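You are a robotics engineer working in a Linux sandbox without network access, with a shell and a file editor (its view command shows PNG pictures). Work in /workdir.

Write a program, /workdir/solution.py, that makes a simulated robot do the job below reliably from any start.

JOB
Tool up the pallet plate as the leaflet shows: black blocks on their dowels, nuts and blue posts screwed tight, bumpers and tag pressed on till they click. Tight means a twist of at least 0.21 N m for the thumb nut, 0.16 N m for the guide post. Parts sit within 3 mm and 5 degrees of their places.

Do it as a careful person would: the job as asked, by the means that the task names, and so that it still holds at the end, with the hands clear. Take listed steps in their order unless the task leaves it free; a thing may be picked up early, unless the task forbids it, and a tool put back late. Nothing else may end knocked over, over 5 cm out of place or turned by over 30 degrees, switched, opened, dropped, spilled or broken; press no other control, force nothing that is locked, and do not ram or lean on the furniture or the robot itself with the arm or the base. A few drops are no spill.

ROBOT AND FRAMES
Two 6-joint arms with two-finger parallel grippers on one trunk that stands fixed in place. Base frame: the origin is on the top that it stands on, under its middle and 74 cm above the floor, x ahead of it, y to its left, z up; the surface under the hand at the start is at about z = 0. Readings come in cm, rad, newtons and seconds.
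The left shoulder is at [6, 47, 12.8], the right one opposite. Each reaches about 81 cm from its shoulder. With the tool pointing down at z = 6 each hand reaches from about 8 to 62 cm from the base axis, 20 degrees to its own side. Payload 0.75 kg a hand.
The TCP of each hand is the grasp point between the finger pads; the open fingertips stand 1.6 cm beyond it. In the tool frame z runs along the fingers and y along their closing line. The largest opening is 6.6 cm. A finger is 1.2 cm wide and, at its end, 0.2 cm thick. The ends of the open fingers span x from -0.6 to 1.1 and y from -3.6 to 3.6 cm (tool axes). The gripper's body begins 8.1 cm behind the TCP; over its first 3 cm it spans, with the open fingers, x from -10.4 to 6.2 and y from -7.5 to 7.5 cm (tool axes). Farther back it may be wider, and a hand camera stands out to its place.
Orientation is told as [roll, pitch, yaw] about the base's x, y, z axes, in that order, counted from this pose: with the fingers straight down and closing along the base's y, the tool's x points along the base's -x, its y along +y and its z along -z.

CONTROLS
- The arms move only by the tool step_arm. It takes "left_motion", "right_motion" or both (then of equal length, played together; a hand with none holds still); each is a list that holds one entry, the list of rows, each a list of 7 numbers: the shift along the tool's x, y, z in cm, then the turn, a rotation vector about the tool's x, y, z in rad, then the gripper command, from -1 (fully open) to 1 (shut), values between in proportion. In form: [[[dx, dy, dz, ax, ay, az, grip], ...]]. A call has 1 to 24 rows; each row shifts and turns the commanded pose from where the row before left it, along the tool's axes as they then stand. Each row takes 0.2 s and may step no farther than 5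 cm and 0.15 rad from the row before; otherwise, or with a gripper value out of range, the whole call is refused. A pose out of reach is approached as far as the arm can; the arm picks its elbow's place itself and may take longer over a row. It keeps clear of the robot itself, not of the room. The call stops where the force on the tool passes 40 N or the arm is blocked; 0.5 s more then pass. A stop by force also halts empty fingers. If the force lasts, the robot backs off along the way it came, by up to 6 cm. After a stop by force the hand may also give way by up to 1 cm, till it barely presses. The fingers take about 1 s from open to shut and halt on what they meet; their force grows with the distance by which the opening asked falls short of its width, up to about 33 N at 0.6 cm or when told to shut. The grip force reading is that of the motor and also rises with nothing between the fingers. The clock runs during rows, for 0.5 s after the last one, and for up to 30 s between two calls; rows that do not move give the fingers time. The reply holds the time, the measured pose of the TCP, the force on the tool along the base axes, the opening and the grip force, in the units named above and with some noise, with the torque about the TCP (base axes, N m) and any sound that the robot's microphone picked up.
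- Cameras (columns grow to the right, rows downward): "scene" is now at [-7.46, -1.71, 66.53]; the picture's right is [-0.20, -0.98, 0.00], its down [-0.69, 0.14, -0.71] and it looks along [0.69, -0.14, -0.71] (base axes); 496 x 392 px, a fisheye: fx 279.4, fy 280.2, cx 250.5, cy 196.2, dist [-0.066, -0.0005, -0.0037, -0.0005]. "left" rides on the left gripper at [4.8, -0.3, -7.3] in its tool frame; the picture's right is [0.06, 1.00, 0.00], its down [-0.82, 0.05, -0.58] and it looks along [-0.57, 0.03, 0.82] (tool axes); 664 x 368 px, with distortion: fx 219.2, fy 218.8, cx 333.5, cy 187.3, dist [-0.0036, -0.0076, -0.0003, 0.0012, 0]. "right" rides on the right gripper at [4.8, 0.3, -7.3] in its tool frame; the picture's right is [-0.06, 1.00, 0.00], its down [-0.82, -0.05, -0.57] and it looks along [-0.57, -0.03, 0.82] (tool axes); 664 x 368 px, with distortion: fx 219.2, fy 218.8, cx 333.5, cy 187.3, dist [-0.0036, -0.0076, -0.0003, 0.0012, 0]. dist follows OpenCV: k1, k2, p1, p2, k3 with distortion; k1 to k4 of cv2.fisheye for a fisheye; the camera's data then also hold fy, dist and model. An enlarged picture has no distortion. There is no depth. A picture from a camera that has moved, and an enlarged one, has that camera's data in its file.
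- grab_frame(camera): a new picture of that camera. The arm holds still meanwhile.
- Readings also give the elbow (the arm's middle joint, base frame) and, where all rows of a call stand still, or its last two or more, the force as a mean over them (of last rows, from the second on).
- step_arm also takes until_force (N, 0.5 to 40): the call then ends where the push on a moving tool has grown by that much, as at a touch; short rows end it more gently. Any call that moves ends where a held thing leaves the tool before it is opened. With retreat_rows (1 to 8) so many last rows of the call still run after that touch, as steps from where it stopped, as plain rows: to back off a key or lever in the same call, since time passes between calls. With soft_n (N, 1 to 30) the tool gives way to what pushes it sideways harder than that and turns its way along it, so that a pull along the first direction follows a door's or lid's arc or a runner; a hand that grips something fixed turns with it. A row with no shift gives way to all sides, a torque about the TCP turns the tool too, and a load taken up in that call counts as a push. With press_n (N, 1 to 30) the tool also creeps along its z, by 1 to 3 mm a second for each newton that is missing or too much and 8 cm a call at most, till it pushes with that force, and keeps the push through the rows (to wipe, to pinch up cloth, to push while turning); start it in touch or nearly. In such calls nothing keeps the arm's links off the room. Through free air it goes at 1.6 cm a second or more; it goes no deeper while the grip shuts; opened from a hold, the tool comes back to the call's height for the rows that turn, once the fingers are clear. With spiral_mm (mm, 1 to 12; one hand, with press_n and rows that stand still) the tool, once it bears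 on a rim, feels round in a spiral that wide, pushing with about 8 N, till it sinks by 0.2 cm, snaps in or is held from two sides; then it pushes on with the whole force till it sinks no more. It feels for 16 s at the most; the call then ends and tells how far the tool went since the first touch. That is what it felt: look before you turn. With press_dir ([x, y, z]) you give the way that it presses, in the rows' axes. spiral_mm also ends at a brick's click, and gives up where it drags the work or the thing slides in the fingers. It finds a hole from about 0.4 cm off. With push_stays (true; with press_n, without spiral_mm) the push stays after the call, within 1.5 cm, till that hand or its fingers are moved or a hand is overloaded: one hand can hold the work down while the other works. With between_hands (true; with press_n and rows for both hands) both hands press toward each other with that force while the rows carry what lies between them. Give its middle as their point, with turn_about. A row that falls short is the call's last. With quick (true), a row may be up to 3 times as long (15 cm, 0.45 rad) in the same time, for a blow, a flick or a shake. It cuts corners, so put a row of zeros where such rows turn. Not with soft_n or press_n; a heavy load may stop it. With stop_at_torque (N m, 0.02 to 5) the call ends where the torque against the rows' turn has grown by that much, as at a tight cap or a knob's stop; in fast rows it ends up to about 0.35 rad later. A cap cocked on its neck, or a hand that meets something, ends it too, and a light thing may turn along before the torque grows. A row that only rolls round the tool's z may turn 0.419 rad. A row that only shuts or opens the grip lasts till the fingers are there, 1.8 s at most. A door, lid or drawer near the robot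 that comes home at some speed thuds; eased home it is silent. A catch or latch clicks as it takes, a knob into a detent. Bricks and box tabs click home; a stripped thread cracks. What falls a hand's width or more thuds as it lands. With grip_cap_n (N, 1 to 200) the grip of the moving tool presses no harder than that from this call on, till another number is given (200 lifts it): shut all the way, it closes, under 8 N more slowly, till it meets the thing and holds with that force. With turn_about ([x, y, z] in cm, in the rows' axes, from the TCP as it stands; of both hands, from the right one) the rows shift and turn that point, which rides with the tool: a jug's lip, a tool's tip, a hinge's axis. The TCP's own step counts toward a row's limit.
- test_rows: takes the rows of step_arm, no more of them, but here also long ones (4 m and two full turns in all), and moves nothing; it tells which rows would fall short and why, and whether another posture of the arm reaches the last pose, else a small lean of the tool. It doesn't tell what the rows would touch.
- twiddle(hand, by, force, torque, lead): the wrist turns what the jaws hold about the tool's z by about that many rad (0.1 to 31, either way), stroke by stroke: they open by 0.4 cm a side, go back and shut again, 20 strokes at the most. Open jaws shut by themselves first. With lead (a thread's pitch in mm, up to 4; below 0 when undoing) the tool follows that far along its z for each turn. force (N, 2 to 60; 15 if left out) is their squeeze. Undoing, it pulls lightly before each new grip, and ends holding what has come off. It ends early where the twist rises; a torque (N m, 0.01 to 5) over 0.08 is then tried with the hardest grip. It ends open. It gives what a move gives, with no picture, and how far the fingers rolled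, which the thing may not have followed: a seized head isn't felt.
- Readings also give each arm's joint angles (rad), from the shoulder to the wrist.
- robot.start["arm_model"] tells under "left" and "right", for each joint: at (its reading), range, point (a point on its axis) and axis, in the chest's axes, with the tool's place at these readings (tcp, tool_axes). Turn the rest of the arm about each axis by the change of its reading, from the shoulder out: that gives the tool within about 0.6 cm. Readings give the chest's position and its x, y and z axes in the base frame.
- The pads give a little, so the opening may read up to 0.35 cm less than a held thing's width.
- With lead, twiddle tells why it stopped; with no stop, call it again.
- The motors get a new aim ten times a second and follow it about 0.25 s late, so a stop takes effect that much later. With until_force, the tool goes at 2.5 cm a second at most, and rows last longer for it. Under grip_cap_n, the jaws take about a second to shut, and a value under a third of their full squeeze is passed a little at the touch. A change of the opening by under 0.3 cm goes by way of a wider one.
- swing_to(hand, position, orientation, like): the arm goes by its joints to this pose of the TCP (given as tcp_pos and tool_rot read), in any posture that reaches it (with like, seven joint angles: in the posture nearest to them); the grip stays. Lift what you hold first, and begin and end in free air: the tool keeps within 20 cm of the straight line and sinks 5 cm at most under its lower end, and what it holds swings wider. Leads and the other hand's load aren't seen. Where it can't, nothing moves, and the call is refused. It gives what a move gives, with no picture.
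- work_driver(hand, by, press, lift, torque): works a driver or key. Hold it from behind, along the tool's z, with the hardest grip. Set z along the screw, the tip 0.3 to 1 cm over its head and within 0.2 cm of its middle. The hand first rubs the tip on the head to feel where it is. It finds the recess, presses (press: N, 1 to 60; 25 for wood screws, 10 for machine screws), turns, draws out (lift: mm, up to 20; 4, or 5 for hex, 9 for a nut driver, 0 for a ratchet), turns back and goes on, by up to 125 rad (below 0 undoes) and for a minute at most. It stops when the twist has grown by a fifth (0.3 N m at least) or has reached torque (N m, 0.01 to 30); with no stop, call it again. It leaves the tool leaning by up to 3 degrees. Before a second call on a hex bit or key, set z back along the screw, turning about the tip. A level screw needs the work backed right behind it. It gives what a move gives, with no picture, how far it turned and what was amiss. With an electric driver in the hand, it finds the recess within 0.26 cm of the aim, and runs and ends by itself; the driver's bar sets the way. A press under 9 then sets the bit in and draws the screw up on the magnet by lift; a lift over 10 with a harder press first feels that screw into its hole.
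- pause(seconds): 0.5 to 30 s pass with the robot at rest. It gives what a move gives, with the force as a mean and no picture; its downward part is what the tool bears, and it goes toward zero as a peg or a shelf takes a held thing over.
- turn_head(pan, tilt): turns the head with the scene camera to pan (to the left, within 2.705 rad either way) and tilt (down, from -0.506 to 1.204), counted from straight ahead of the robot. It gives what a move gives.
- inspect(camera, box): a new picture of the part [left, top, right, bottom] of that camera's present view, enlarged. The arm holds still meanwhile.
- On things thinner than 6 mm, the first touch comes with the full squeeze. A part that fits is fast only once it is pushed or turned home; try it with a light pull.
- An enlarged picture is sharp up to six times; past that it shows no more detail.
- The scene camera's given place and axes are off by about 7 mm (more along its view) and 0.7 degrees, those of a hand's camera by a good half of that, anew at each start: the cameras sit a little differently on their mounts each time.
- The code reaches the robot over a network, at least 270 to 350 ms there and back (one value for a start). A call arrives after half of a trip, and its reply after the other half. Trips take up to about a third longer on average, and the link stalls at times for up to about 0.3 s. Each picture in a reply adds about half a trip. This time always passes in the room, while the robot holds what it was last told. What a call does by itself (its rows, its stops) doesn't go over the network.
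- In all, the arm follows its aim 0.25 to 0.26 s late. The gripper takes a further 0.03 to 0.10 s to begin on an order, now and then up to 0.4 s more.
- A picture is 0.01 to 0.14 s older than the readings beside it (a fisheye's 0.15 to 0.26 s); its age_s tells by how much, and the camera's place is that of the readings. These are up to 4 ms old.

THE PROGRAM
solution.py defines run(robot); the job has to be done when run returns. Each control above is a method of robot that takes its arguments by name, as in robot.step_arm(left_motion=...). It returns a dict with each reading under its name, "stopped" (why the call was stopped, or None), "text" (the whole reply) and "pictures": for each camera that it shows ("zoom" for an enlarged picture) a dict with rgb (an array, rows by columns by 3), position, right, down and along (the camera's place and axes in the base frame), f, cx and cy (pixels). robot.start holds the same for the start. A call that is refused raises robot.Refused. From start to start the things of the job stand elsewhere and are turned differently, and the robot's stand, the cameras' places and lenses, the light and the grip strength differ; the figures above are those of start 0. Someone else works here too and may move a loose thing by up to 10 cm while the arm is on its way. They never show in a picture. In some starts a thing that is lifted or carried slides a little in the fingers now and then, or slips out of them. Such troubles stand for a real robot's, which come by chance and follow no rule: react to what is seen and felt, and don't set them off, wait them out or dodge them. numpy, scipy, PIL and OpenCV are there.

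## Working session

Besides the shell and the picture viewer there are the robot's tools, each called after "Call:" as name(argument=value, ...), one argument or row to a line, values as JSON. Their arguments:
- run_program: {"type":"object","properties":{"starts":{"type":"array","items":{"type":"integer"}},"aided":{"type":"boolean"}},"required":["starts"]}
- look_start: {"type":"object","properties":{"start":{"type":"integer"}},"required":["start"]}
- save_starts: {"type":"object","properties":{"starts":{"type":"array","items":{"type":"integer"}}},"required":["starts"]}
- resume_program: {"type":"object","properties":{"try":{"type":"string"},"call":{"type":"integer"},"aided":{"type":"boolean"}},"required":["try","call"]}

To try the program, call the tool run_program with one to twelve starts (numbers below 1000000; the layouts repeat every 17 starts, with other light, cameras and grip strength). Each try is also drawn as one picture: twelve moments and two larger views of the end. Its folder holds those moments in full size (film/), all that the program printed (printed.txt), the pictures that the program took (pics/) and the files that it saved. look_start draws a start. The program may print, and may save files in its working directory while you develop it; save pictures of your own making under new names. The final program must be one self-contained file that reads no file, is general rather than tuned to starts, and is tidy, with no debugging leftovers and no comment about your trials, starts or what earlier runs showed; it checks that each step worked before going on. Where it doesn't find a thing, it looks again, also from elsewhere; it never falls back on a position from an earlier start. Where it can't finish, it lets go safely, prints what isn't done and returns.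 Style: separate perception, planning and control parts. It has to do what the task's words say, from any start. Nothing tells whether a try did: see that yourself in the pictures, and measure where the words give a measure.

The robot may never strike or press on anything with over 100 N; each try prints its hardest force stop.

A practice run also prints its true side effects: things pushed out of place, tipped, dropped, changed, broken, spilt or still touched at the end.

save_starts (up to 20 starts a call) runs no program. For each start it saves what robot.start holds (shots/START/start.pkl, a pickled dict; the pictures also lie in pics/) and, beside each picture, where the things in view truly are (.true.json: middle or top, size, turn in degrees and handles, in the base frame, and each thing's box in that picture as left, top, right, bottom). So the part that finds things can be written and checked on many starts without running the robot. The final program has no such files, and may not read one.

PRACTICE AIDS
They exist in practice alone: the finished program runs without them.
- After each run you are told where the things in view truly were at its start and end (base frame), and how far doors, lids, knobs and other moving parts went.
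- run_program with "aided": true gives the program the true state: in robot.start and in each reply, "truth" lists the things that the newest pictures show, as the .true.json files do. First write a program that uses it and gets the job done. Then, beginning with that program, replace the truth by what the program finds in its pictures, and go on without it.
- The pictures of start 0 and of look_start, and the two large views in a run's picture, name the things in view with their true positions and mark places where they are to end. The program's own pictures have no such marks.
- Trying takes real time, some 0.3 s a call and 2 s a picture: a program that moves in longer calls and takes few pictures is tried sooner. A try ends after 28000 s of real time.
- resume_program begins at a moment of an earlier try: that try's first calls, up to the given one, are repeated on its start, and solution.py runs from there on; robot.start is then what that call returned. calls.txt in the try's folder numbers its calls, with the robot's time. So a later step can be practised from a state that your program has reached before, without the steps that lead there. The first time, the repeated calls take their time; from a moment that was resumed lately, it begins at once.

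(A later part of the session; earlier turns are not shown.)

```bash
cd /workdir; cat dev/src/80_hand.py
```

```text
# ======================================================================================
# Control: a hand that fetches parts and fits them
# ======================================================================================

def around(part, margin):
    """Points that span a part and so many cm of its surroundings."""
    hull = apply(part.pose, part.shape.hull)
    return np.vstack([hull + (x, y, 0) for x in (-margin, margin) for y in (-margin, margin)])


class Hand:
    """An arm at work in the world. `grasp` is the pose of the held part in the tool's frame."""

    WIDE = [60, 0, 604, 300]
    SURE = 0.35
    ROLL_END = 2.85

    def __init__(self, arm, world):
        self.arm, self.world = arm, world
        self.part = self.grasp = self.width = None
        self.home = tool_at(32, arm.side * 49, 28, 0)

    def planner(self, part=None):
        return Planner(self.arm.calibration, self.world, part or self.part)

    @property
    def held(self):
        """The pose of the part in the hand."""
        return self.arm.tool @ self.grasp

    def holding_at(self, pose):
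        """The tool's pose that gives the held part this one."""
        return pose @ inverse(self.grasp)

    def offset(self, seat):
        """Where the held part's foot is, counted from its seat."""
        return self.held[:3, 3] - seat[:3, 3]

    # Moving about

    def travel(self, goal, opening=None):
        arm, planner = self.arm, self.planner()
        posture = planner.posture(goal)
        if posture is None:
            raise Setback("a pose is out of reach")
        way = planner.way(arm.goal, posture, max(arm.opening, opening or 0), self.part and (self.part.shape, self.grasp))
        if opening is not None:
            arm.grip = grip_for(opening)
        arm.trim[:] = 0
        arm.go(*way, pace=3.0)

    def rise(self, height, pace=1.5):
        planner, start = self.planner(), self.arm.wanted
        poses = [planner.within_reach(raised(start, step)) for step in np.linspace(0, height, int(height) + 2)[1:]]
        self.arm.go(*(pose for pose in poses if pose is not None), pace=pace)

    def park(self):
        if np.linalg.norm(self.arm.tool[:3, 3] - self.home[:3, 3]) > 5:
            self.travel(self.home, OPEN)

    # Fetching

    def look_round(self, place, yaw, height):
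        """Notes the parts that the hand's camera sees about a place."""
        self.travel(self.planner().lookout(place, yaw, height), OPEN)
        view = self.arm.look(self.WIDE)
        keep('round', view)  # dbg
        refresh(view, self.world)
        return view

    def measure(self, part, radius):
        """Finds a part close to where it is believed to be, or strikes it off."""
        view = self.arm.look(points=around(part, radius))
        fit = find_standing(view, part, self.world.others(part), radius)
        show('measure ' + part.kind, view, fit, part.shape, part.pose)  # dbg
        if fit.score < self.SURE:
            self.world.lose(part)
            raise Setback("it is not where it was seen")
        part.pose = upright(*fit.pose[:3, 3], yaw_of(fit.pose))

    def locate(self, part, grip):
        """Looks at a part and its neighbours from above."""
        self.look_round(part.place, yaw_of(part.pose @ grip @ TOOL_DOWN), max(14, part.shape.height + 5))
        self.measure(part, 3.0)

    def take(self, part, grip):
        arm, planned = self.arm, part.pose
        hover = raised(planned @ grip, max(part.shape.height - grip[2, 3] + 4.5, 3.5))
        hover = self.planner().within_reach(hover)
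        if hover is None:
            raise Setback("it is out of reach")
        self.travel(hover, opening_for(part.shape, grip))
        self.measure(part, 1.5)
        change = twist_of(inverse(planned) @ part.pose)
        if np.linalg.norm(change[:2]) > 1.2 or abs(change[5]) > 0.2:
            raise Setback("it has moved")
        tool = part.pose @ grip
        arm.go(raised(tool, part.shape.height - grip[2, 3] + 2.5), raised(tool, 2.05), pace=1.0)
        arm.poise(raised(tool, 0.75))
        if arm.sink(tool, np.array([0, 0, 0.8]), 0)[-1, 2] > 0.3:
            part.failed_grips.append(tool)
            raise Setback("the fingers do not get down to it")
        arm.set_opening(0)
        self.part, self.grasp, self.width = part, inverse(arm.tool) @ part.pose, breadth(part.shape, grip)
        self.grasp[1, 3] = 0
        if abs(arm.opening - self.width + 0.1) > 0.4:
            part.failed_grips.append(tool)
            self.release()
            raise Setback("the fingers have not closed on it")
        self.rise(2.5, pace=1.0)
        self.check_hold()

    def has_lost_hold(self):
        self.arm.settle()
        return self.arm.opening < self.width - 0.5

    def forget(self):
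        """Returns the part that is no longer held, with the pose that it last had."""
        part, self.part.pose, self.part = self.part, self.held, None
        return part

    def check_hold(self):
        """Measures how the part sits in the fingers."""
        arm, part = self.arm, self.part
        if arm.opening < self.width - 0.5:
            raise Setback("it has left the fingers")
        view = arm.look(points=apply(self.held, part.shape.hull), least=170)
        fit = find_held(view, part.shape, self.held, arm.tool)
        show('held ' + part.kind, view, fit, part.shape, self.held)  # dbg
        if fit.score > 0.25:
            self.grasp = inverse(arm.tool) @ fit.pose
        part.pose = self.held
        print('     grasp', self.grasp[:3, 3], np.degrees(self.grasp[:2, 2]).round(1), arm.opening)  # dbg

    def release(self):
        arm, part = self.arm, self.forget()
        arm.add_opening(min(self.width + 1.2, OPEN))
        arm.run()
        self.rise(max(part.shape.height - self.grasp[2, 3] + 4.5, 3.5))

    def put_down(self, pose):
        """Stands the held part on the bench or the plate."""
        arm, part = self.arm, self.part
        self.travel(self.holding_at(raised(pose, 2.3)))
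        self.check_hold()
        arm.poise(self.holding_at(raised(pose, 0.9)))
        arm.sink(self.holding_at(raised(pose, -0.7)), self.grasp[:3, 3], 1.0)
        arm.add_ease()
        self.release()
        part.pose = upright(*part.place[:2], pose[2, 3], yaw_of(part.pose))

    # Mounting

    def mount(self, seat):
        arm, part, fastening = self.arm, self.part, self.part.handling.fastening
        mounting = self.planner().mounting(inverse(self.grasp), seat)
        if mounting is None:
            raise Setback("it cannot be brought to its seat as it is held")
        seen = self.insert(mounting[1])
        if fastening == "screw":
            self.screw(seen)
        if fastening == "click":
            arm.press(20)
        else:
            arm.add_ease()
        self.release()
        if fastening == "click" and not arm.clicked:
            self.press_on(part, seen)
        if not (fastening == "click" and arm.clicked):
            self.check_seated(part, seen)
        part.pose, part.mounted = mounting[1], True

    def sight(self, seat, number):
        """Looks at the seat from beside it, with the part out of the way. Returns it as seen from there."""
        arm, part = self.arm, self.part
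        targets, pose = self.world.targets(part.shape, seat)
        stands = self.planner().stands(seat, self.grasp, arm.opening, apply(pose, targets.hull))
        self.travel(stands[2 * number % len(stands)])
        self.check_hold()
        arm.settle()
        close, wide = arm.look(points=apply(pose, targets.hull), least=150), arm.look([90, 0, 574, 270])
        seat = find_seat(wide, close, self.world, seat, targets, pose, (part.shape, self.held))
        self.travel(self.holding_at(raised(seat, part.handling.entry + 2.2)))
        return seat

    def insert(self, seat):
        """Taps for the peg or the hole till the part slides down. Returns the seat as it was seen."""
        arm, handling = self.arm, self.part.handling
        search, turn = Search(), 0.0
        turns_to_try = itertools.cycle([0.018, -0.018, 0, 0.035, -0.035, 0])
        down = min(handling.rest + 0.45, (handling.rest + handling.entry) / 2)
        for tap in range(20):
            if tap % 4 == 0:
                seen = self.sight(seat, tap // 4)
            aim = shifted(seen, (*search.best(), 0)) @ upright(0, 0, 0, turn)
            arm.clicked = False
            arm.poise(self.holding_at(raised(aim, handling.entry + 0.9)))
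            track = arm.sink(self.holding_at(raised(aim, -0.3)), self.grasp[:3, 3], handling.entry + 0.3)
            self.check_hold()
            if not arm.clicked and down < self.offset(seen)[2] < handling.entry - 0.2:
                arm.press(15 if handling.fastening == "click" else 10)
                self.check_hold()
            height = self.offset(seen)[2]
            touch = search.best() + track[np.argmax(track[:, 2] < track[-1, 2] + 0.1), :2]
            print('   tap', tap, 'aim', (search.best() * 10).round(1), turn, 'touch', (touch * 10).round(1), 'at', (self.offset(seen) * 10).round(1))  # dbg
            if height < down or (arm.clicked and handling.fastening == "click"):
                return seen
            on_top = height > handling.entry - 0.25
            if on_top:
                search.missed(touch)
            if handling.period and (tap % 3 == 2 or not on_top):
                turn = next(turns_to_try)
            arm.add_ease()
            arm.go(raised(arm.wanted, handling.entry + 1.2 - height), pace=0.8)
        raise Setback("it does not go onto its seat")

    def press_on(self, part, seat):
        """Presses a part that sits on its peg with the shut fingers till it clicks."""
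        arm, tips = self.arm, np.array([0.38, 0, 1.6])
        top = tool_at(*apply(seat, (0, 0, part.shape.height)), yaw_of(arm.wanted @ TOOL_DOWN)) @ pose_of(-tips)
        arm.set_opening(0)
        for force in (22, 30):
            arm.poise(raised(top, 1.2))
            arm.sink(raised(top, -0.3), tips, 0.9)
            arm.press(force)
            arm.go(raised(top, 3.5))
            if arm.clicked:
                break
        arm.set_opening(OPEN)

    def regrip(self, seat):
        """Takes a new, upright grip on a screwed part, with the wrist turned all the way back."""
        arm, handling = self.arm, self.part.handling
        foot = upright(*seat[:2, 3], self.held[2, 3])
        hold = min(handling.holds, key=lambda hold: abs(hold - self.grasp[2, 3]))
        arm.add_opening(self.width + 0.8)
        arm.trim[:5] -= 0.5 * (arm.joints - arm.goal)[:5]
        arm.add_path([foot @ grip_of(handling, hold, yaw_of(arm.wanted @ TOOL_DOWN))], lead_on=False)
        arm.add_roll(-self.ROLL_END - arm.roll)
        arm.add_opening(0)
        arm.run()
        self.grasp = inverse(arm.tool) @ foot
        if arm.opening < self.width - 0.5:
            raise Setback("it has left the fingers")

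    def screw(self, seat):
        """Runs a part down its thread stroke by stroke, and tightens it."""
        arm, axis = self.arm, pose_of(self.held[:3, 3])
        angles = np.arange(0.13, self.ROLL_END - arm.roll, 0.13)
        arm.add_path([axis @ upright(0, 0, 0, -angle) @ inverse(axis) @ arm.wanted for angle in angles], lead_on=False)
        arm.run(stop_at_torque=0.2)
        idle = [arm.twist]
        print('   first stroke', (self.offset(seat) * 10).round(1), arm.twist, arm.reply[arm.hand + '_contact_force'])  # dbg
        for _ in range(14):
            self.regrip(seat)
            arm.add_roll(self.ROLL_END - arm.roll, 0.41 if self.offset(seat)[2] > 0.2 else 0.2)
            arm.run(stop_at_torque=0.15)
            print('   stroke', round(arm.roll, 2), (self.offset(seat) * 10).round(1), self.grasp[:3, 3], arm.twist, arm.reply[arm.hand + '_contact_force'], arm.reply['t'])  # dbg
            if not arm.reply["stopped"] and arm.twist < np.median(idle) + 0.12:
                idle.append(arm.twist)
            elif self.tighten(seat, np.median(idle)):
                self.check_hold()
                return
        raise Setback("it does not get tight")

    def tighten(self, seat, idle):
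        """Turns on slowly till the twist is well over the one asked, or the fingers slip.
        `idle` is the reading while the part turns freely."""
        arm, tight = self.arm, self.part.handling.tight
        most = 0
        for _ in range(3):
            self.regrip(seat)
            twists = [0]
            while arm.roll < self.ROLL_END - 0.15 and most < 1.4 * tight:
                arm.add_roll(0.12, 0.045)
                arm.add_rest(2)
                arm.run()
                arm.expect_free_air()
                twists.append(arm.twist - idle)
                most = max(most, twists[-1])
                if max(twists) > 0.1 and len(twists) - np.argmax(twists) > 4:
                    break
            print('   tighten', np.round(twists, 2), 'idle', idle, (self.offset(seat) * 10).round(1), arm.opening)  # dbg
            if most >= 1.4 * tight or max(twists) < 0.1:
                break
        return most > 1.05 * tight

    def check_seated(self, part, seat):
        arm = self.arm
        for _ in range(2):
            view = arm.look(points=apply(seat, part.shape.hull), least=250)
            fit = fit_shape([view], part.shape, seat, np.r_[[0.3] * 3, [0.02] * 3],
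                            others=self.world.others(part), reach=view.focal / 40)
            show('seated', view, fit, part.shape, seat)  # dbg
            if fit.score > self.SURE and np.linalg.norm(fit.pose[:3, 3] - seat[:3, 3]) < 0.4 and tilt_of(fit.pose) < 0.08:
                return
            self.travel(self.planner().lookout(seat[:3, 3], yaw_of(arm.wanted @ TOOL_DOWN) + 1, arm.wanted[2, 3] + 2))
        raise Setback("it is not seen in its place")
```

```bash
cd /workdir; cat dev/src/70_arm.py dev/src/75_calibrate.py dev/src/50_kin.py dev/src/52_calib.py
```

```text
# ======================================================================================
# Control: one arm
# ======================================================================================

def read_tool(reply, hand):
    turn = Rotation.from_euler("xyz", reply[hand + "_tool_rot"]).as_rotvec()
    return pose_of(reply[hand + "_tcp_pos"], turn) @ TOOL_DOWN


def zoom_box(pixels, size, least):
    """The part of a picture that holds these pixels and is at least so wide."""
    low, high = pixels.min(axis=0), pixels.max(axis=0)
    half = np.minimum(np.maximum((high - low) / 2, least / 2 * size / size[0]), size / 2)
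    middle = np.clip((low + high) / 2, half, size - half)
    return [int(round(value)) for value in (*(middle - half), *(middle + half))]


class Arm:
    """Moves a tool to true poses. A joint sags and sticks short of its aim, so each aim is set
    beyond the goal by the joint's friction band and against its sag. What error is left is
    trimmed out from the readings. The `add_` methods gather rows, and `run` plays them."""

    BAND = np.array([4.5, 10.0, 8.0, 1.5, 1.5, 5.0]) * 1e-3
    SAG = np.array([0.017, 0.009])

    def __init__(self, robot, hand):
        self.robot, self.hand = robot, hand
        start = robot.start
        chest = pose_of(start["chest position"])
        chest[:3, :3] = Rotation.from_matrix(np.transpose(start["chest axes"])).as_matrix()
        self.chain = Chain(start["arm_model"][hand], chest)
        self.side = np.sign(self.chain.shoulder[1])
        self.lens = View(start["pictures"][hand])
        self.calibration = Calibration(self.chain, inverse(read_tool(start, hand)) @ self.lens.read)
        self.grip = -1.0
        self.rows = []
        self.clicked = False
        self.reply = self.joints = None
        self.aim = self.goal = self.heading = self.trim = None
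        self.note(start)
        self.lose_aim()

    @property
    def tool(self):
        return self.calibration.tool(self.joints)

    @property
    def wanted(self):
        return self.calibration.tool(self.goal)

    @property
    def opening(self):
        return self.reply[self.hand + "_width"]

    @property
    def push(self):
        """The force with which the tool bears down, with the joints' friction."""
        return self.reply[self.hand + "_contact_force"][2]

    @property
    def twist(self):
        """The torque with which the wrist turns clockwise, seen from above, with its own friction."""
        return self.reply[self.hand + "_ft_torque"][2]

    @property
    def roll(self):
        """The wrist's turn about the tool's z from the middle of its range."""
        return self.goal[5] * self.chain.handedness[5]

    def note(self, reply):
        self.reply = reply
        for sound in re.findall(r"snap|click|pop", " ".join(re.findall(r"heard:.*", reply["text"]))):
            self.clicked = sound != "pop"
        told = np.array(reply[self.hand + "_joint angles"])[Chain.JOINTS]
        solved = self.chain.solve(read_tool(reply, self.hand), told)
        self.joints = told if solved is None else solved
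        return reply

    def command(self, goal):
        sag = np.r_[0, self.SAG * self.chain.leverage(goal), 0, 0, 0]
        return self.chain.forward(goal - sag + self.BAND * self.heading + self.trim)

    def lose_aim(self):
        """A call that is stopped leaves an aim that holds the tool about where it is."""
        self.goal, self.heading, self.trim = self.joints, np.zeros(6), np.zeros(6)
        self.aim = self.command(self.joints)

    def swing(self, goal):
        """Goes through free air by the joints, which also tells the aim anew."""
        self.heading, self.trim = np.clip((goal - self.joints) / 0.01, -1, 1), np.zeros(6)
        aim = self.command(goal)
        turn = Rotation.from_matrix((aim @ TOOL_DOWN)[:3, :3]).as_euler("xyz")
        try:
            self.note(self.robot.swing_to(hand=self.hand, position=aim[:3, 3].tolist(), orientation=turn.tolist(),
                                          like=np.insert(goal, 2, 0).tolist()))
        except self.robot.Refused:
            self.add_aim(aim)
            self.run()
        self.aim, self.goal = aim, goal
        self.expect_free_air()

    def expect_free_air(self):
        if self.reply["stopped"]:
            self.lose_aim()
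            raise Setback("the arm was " + self.reply["stopped"])

    def joints_for(self, pose):
        joints = self.calibration.joints(pose, self.goal)
        if joints is None:
            raise Setback("a pose is out of reach")
        return joints

    def add_step(self, step):
        self.rows.append([*map(float, step), self.grip])
        self.aim = self.aim @ from_twist(step)

    def add_aim(self, aim):
        start = self.aim
        step = twist_of(inverse(start) @ aim)
        pieces = int(max(np.linalg.norm(step[:3]) / 4.9, np.linalg.norm(step[3:]) / 0.148)) + 1
        for k in range(1, pieces + 1):
            self.add_step(twist_of(inverse(self.aim) @ start @ from_twist(step * k / pieces)))

    def add_path(self, path, lead_on=True):
        """One row for each of these true poses. With `lead_on` the aims make up for the friction."""
        goals = [self.goal]
        for pose in path:
            goals.append(self.calibration.joints(pose, goals[-1]))
            if goals[-1] is None:
                raise Setback("a pose is out of reach")
        for goal in goals[1:]:
            self.heading = np.clip(self.heading + (goal - self.goal) / 1.5e-3, -1, 1) * lead_on
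            self.goal = goal
            self.add_aim(self.command(goal))

    def add_ease(self):
        """Takes the push off whatever the tool bears on."""
        self.goal, self.heading, self.trim = self.joints, np.zeros(6), np.zeros(6)
        self.add_aim(self.command(self.goal))

    def add_rest(self, rows):
        for _ in range(rows):
            self.add_step(np.zeros(6))

    def add_roll(self, angle, pace=0.41):
        rows = int(abs(angle) / pace) + 1
        for _ in range(rows):
            self.add_step(np.r_[0, 0, 0, 0, 0, angle / rows])
        self.goal = self.goal + np.r_[0, 0, 0, 0, 0, angle] * self.chain.handedness

    def add_opening(self, opening):
        self.grip = grip_for(opening)
        self.add_rest(1)

    def run(self, **options):
        """Plays the gathered rows, in as many calls as it takes, till one is stopped."""
        rows, self.rows = self.rows, []
        for first in range(0, len(rows), 24):
            reply = self.note(self.robot.step_arm(**{self.hand + "_motion": [rows[first:first + 24]]}, **options))
            if reply["stopped"] or "press_n" in options:
                self.lose_aim()
                break
        return self.reply

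    def follow(self, path, **options):
        self.add_path(path)
        return self.run(**options)

    def go(self, *poses, pace=1.5):
        """Moves through free air, straight from pose to pose."""
        self.follow(paced([self.wanted, *poses], pace))
        self.expect_free_air()

    def settle(self):
        self.add_rest(1)
        self.run()

    def set_opening(self, opening):
        self.add_opening(opening)
        return self.run()

    def wrist_turn(self, point, shift):
        """The turn of the wrist's joints, which hardly stick, that shifts a point of the tool sideways."""
        rates = self.chain.jacobian(self.joints)
        sweep = (rates[:3] + cross(rates[3:].T, self.tool[:3, :3] @ point).T)[:2, 3:5]
        return np.r_[0, 0, 0, np.linalg.solve(sweep.T @ sweep + 4 * np.eye(2), sweep.T @ shift), 0]

    def poise(self, goal):
        """Comes to a pose from above, so that every joint is ready to go on down."""
        self.swing(self.joints_for(raised(goal, 1.3)))
        self.go(goal, pace=0.8)

    def sink(self, goal, point, steered, pace=0.25):
        """Goes straight down to a pose in steps, till it is there or is held up. While a point of
        the tool is more than `steered` above its goal, the wrist keeps it on its line. Returns the
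        track of that point, counted from its goal."""
        target = apply(goal, point)
        track, asked = [apply(self.tool, point) - target], [0.0]
        while track[-1][2] > 0.06:
            if track[-1][2] > steered:
                self.trim -= self.wrist_turn(point, np.clip(track[-1][:2], -0.3, 0.3))
            step = np.clip(track[-1][2], 0.15, pace if track[-1][2] > steered else 1.4 * pace)
            self.follow([raised(self.wanted, -step)])
            self.expect_free_air()
            track.append(apply(self.tool, point) - target)
            asked.append(asked[-1] + step)
            lags = np.array(asked) + np.array(track)[:, 2]
            lag = lags[-1] - lags[-4:].min()
            if (lag > 0.3 and self.push > 4) or (lag > 0.15 and self.push > 9) or lags[-1] - lags.min() > 1.2:
                break
        print('      sink', *[(t * 10).round(1) for t in track[-5:]], 'F', self.push, 't', self.reply['t'])  # dbg
        return np.array(track)

    def press(self, force):
        """Pushes straight down with so many newtons, then eases off."""
        self.add_rest(3)
        return self.run(press_n=force, press_dir=(-self.aim[2, :3]).tolist())

    def look(self, box=None, points=None, least=100):
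        """An enlarged picture of this part of the hand camera's view, or of these points."""
        if box is None:
            self.lens.pose = self.tool @ self.calibration.mount
            box = zoom_box(self.lens.project(points), self.lens.size, least)
        view = View(self.robot.inspect(camera=self.hand, box=box)["pictures"]["zoom"])
        view.pose = self.tool @ self.calibration.mount
        for piece in Fingers(self.opening).pieces():
            outline = np.clip(view.project(apply(self.tool, piece)), -4000, 4000)
            cv2.fillConvexPoly(view.blind, cv2.convexHull(np.round(outline).astype(np.int32)), 1)
        view.blind = cv2.dilate(view.blind, np.ones((5, 5), np.uint8))
        return view


class Head:
    PIVOT, REACH, HEIGHT, LOWEST = np.array([-18.5, 0]), 9.5, 65, 1.2

    def __init__(self, robot):
        self.robot = robot
        self.lens = View(robot.start["pictures"]["scene"])

    def look(self, place, span):
        """An enlarged picture that takes in so many cm about a place."""
        x, y = np.array(place[:2]) - self.PIVOT
        ahead, below = np.hypot(x, y) - self.REACH, self.HEIGHT - place[2]
        down = np.arctan2(below, ahead)
        self.robot.turn_head(pan=float(np.arctan2(y, x)), tilt=float(min(down, self.LOWEST)))
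        middle = self.lens.centre + (0, self.lens.focal * max(down - self.LOWEST, 0))
        half = self.lens.focal * np.arctan2(span / 2, np.hypot(ahead, below)) / 1.19
        box = np.clip([middle - half, middle + half], 0, self.lens.size).round().astype(int)
        return View(self.robot.inspect(camera="scene", box=box.ravel().tolist())["pictures"]["zoom"])


def calibrate(arm, plate):
    """Learns where the tool and its camera truly are, from the fingers and the plate as the camera sees them."""
    calibration = arm.calibration
    stations = [(-3, 9, 17, 0), (-2, 13, 17, -1.57), (-2, 5, 11, 0.87), (-1, 4, 10, -0.87), (-9, 17, 17, -0.7),
                (-5, 6, 16, -0.3), (-4, 12, 15, -1.1), (-3, 7, 12, 0.4), (-6, 10, 14, -0.5), (-2, 9, 13, 0.2)]
    for x, y, z, yaw in stations:
        arm.swing(arm.joints_for(plate @ tool_at(x, arm.side * y, z - PLATE_TOP, arm.side * yaw)))
        arm.settle()
        if calibration.seat is None:
            view = arm.look([215, 85, 455, 215])
            view.pose, view.blind = calibration.mount, np.zeros_like(view.blind)
            seat, score = find_fingers(view, arm.opening)
            if score > 0.6:
                calibration.seat = seat
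                refit(calibration)
            print("fingers", seat, round(score, 2))  # dbg
        view, known = arm.look([60, 0, 604, 300]), len(calibration.sightings)
        spread = np.r_[[1.1] * 3, [0.05] * 3] * max(0.4 ** known, 0.2)
        fit = find_plate(view, plate, spread, view.pose, 25 if known else 60)
        print("station", fit and (round(fit.score, 2), fit.count))  # dbg
        if fit and fit.score > 0.35:
            calibration.add_sighting(arm.joints, plate @ inverse(fit.pose) @ view.pose, fit.information)
            refit(calibration)
        if len(calibration.sightings) >= 5 and calibration.seat is not None:
            return
    raise Setback(f"the {arm.hand} hand's camera does not make out the plate")


# ======================================================================================
# Planning: the arm's kinematics
# ======================================================================================

class Chain:
    """The six joints of one arm, from the model that the robot tells."""

    JOINTS = [0, 1, 3, 4, 5, 6]
    STRAIGHTEST = 0.5

    def __init__(self, model, chest):
        self.at = np.array(model["at"])[self.JOINTS]
        self.range = np.array(model["range"])[self.JOINTS]
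        self.points = apply(chest, model["point"])[self.JOINTS]
        self.axes = unit(np.array(model["axis"])[self.JOINTS] @ chest[:3, :3].T)
        tool = pose_of(model["tcp"], Rotation.from_matrix(np.transpose(model["tool_axes"])).as_rotvec())
        self.tool = chest @ tool
        self.shoulder = self.points[1]
        self.handedness = np.where([1, 0, 0, 1, 0, 1], np.sign(self.axes[0, 2]), 1)

    def frames(self, joints):
        """The tool's pose, and each joint's point and axis."""
        motion = np.eye(4)
        points, axes = np.empty((6, 3)), np.empty((6, 3))
        for k, angle in enumerate(joints - self.at):
            points[k], axes[k] = apply(motion, self.points[k]), motion[:3, :3] @ self.axes[k]
            turn = pose_of(turn=self.axes[k] * angle)
            turn[:3, 3] = self.points[k] - turn[:3, :3] @ self.points[k]
            motion = motion @ turn
        return motion @ self.tool, points, axes

    def forward(self, joints):
        return self.frames(joints)[0]

    def jacobian(self, joints):
        tool, points, axes = self.frames(joints)
        return np.c_[cross(axes, tool[:3, 3] - points), axes].T

    def solve(self, pose, joints):
        """The joint angles near `joints` that reach the pose, or None."""
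        weights = np.array([1, 1, 1, 20, 20, 20])
        for _ in range(25):
            tool, points, axes = self.frames(joints)
            error = np.append(pose[:3, 3] - tool[:3, 3], twist_of(pose @ inverse(tool))[3:]) * weights
            if np.abs(error).max() < 2e-3:
                return joints
            rates = np.hstack([cross(axes, tool[:3, 3] - points), axes]) * weights
            step = np.linalg.solve(rates @ rates.T + 0.05 * np.eye(6), rates @ error)
            joints = joints + step / max(1, np.abs(step).max() / 0.5)
        return None

    def leverage(self, joints):
        """Gravity's pull on shoulder and elbow, 1 at a middling reach."""
        points = self.frames(joints)[1]
        elbow, wrist = (np.linalg.norm(points[k, :2] - points[1, :2]) for k in (2, 4))
        return np.array([(wrist + 0.6 * elbow) / 54, (wrist - elbow) / 30])


class Calibration:
    """Where an arm's tool and camera truly are, given its joint readings.

    The unknowns are six joint offsets, the camera's seat on its mount, the shift of the arm's foot
    against the frame that the plate anchors, and the flex of shoulder and elbow under gravity."""

    SPREAD = np.r_[0.015, 0.008, 0.008, 0.045, 0.025, 0.045, [0.35] * 3, [0.006] * 3,
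                   1.5, 1.5, 0.15, 0.002, 0.002, 0.012, 0.012, 0.012]

    def __init__(self, chain, mount):
        self.chain = chain
        self.told_mount = mount
        self.values = np.zeros(len(self.SPREAD))
        self.sightings = []
        self.seat = None

    @property
    def mount(self):
        return self.told_mount @ from_twist(self.values[6:12])

    @property
    def foot(self):
        return from_twist(self.values[12:18])

    def offsets(self, joints):
        return self.values[:6] + np.r_[0, self.values[18:] * (self.chain.leverage(joints) - 1), 0, 0, 0]

    def tool(self, joints):
        return self.foot @ self.chain.forward(joints + self.offsets(joints))

    def joints(self, tool, near):
        """The readings at which the tool truly has this pose, or None."""
        true = self.chain.solve(inverse(self.foot) @ tool, near + self.values[:6])
        return None if true is None else true - self.offsets(true)

    def add_sighting(self, joints, camera, information):
        """The camera was seen to have this pose at these readings."""
        floor = np.diag([0.03] * 3 + [0.0015] * 3) ** 2
        covariance = 0.5 * np.linalg.inv(information + 1e-2 * np.eye(6)) + floor
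        self.sightings.append((joints, camera, np.linalg.inv(np.linalg.cholesky(covariance))))

    def misfits(self, values):
        """Takes on these values; returns how far they and the sightings are off, in standard deviations."""
        self.values = values
        rows = [weight @ twist_of(inverse(self.tool(joints) @ self.mount) @ camera)
                for joints, camera, weight in self.sightings]
        seat = [] if self.seat is None else (self.mount[:3, 3] - self.seat) / 0.05
        return np.concatenate([*rows, seat, values / self.SPREAD])


def refit(*calibrations):
    """Fits the unknowns of one arm, or of both, whose feet are then shifted alike."""
    def misfits(values):
        shares = values.reshape(len(calibrations), -1)
        unlike = (shares[0] - shares[-1])[12:18] / np.repeat([0.15, 0.003], 3)
        return np.concatenate([*map(Calibration.misfits, calibrations, shares), unlike])

    values = np.concatenate([calibration.values for calibration in calibrations])
    scale = np.tile(Calibration.SPREAD, len(calibrations))
    misfits(least_squares(misfits, values, x_scale=scale, loss="soft_l1", f_scale=2, ftol=1e-4).x)
```

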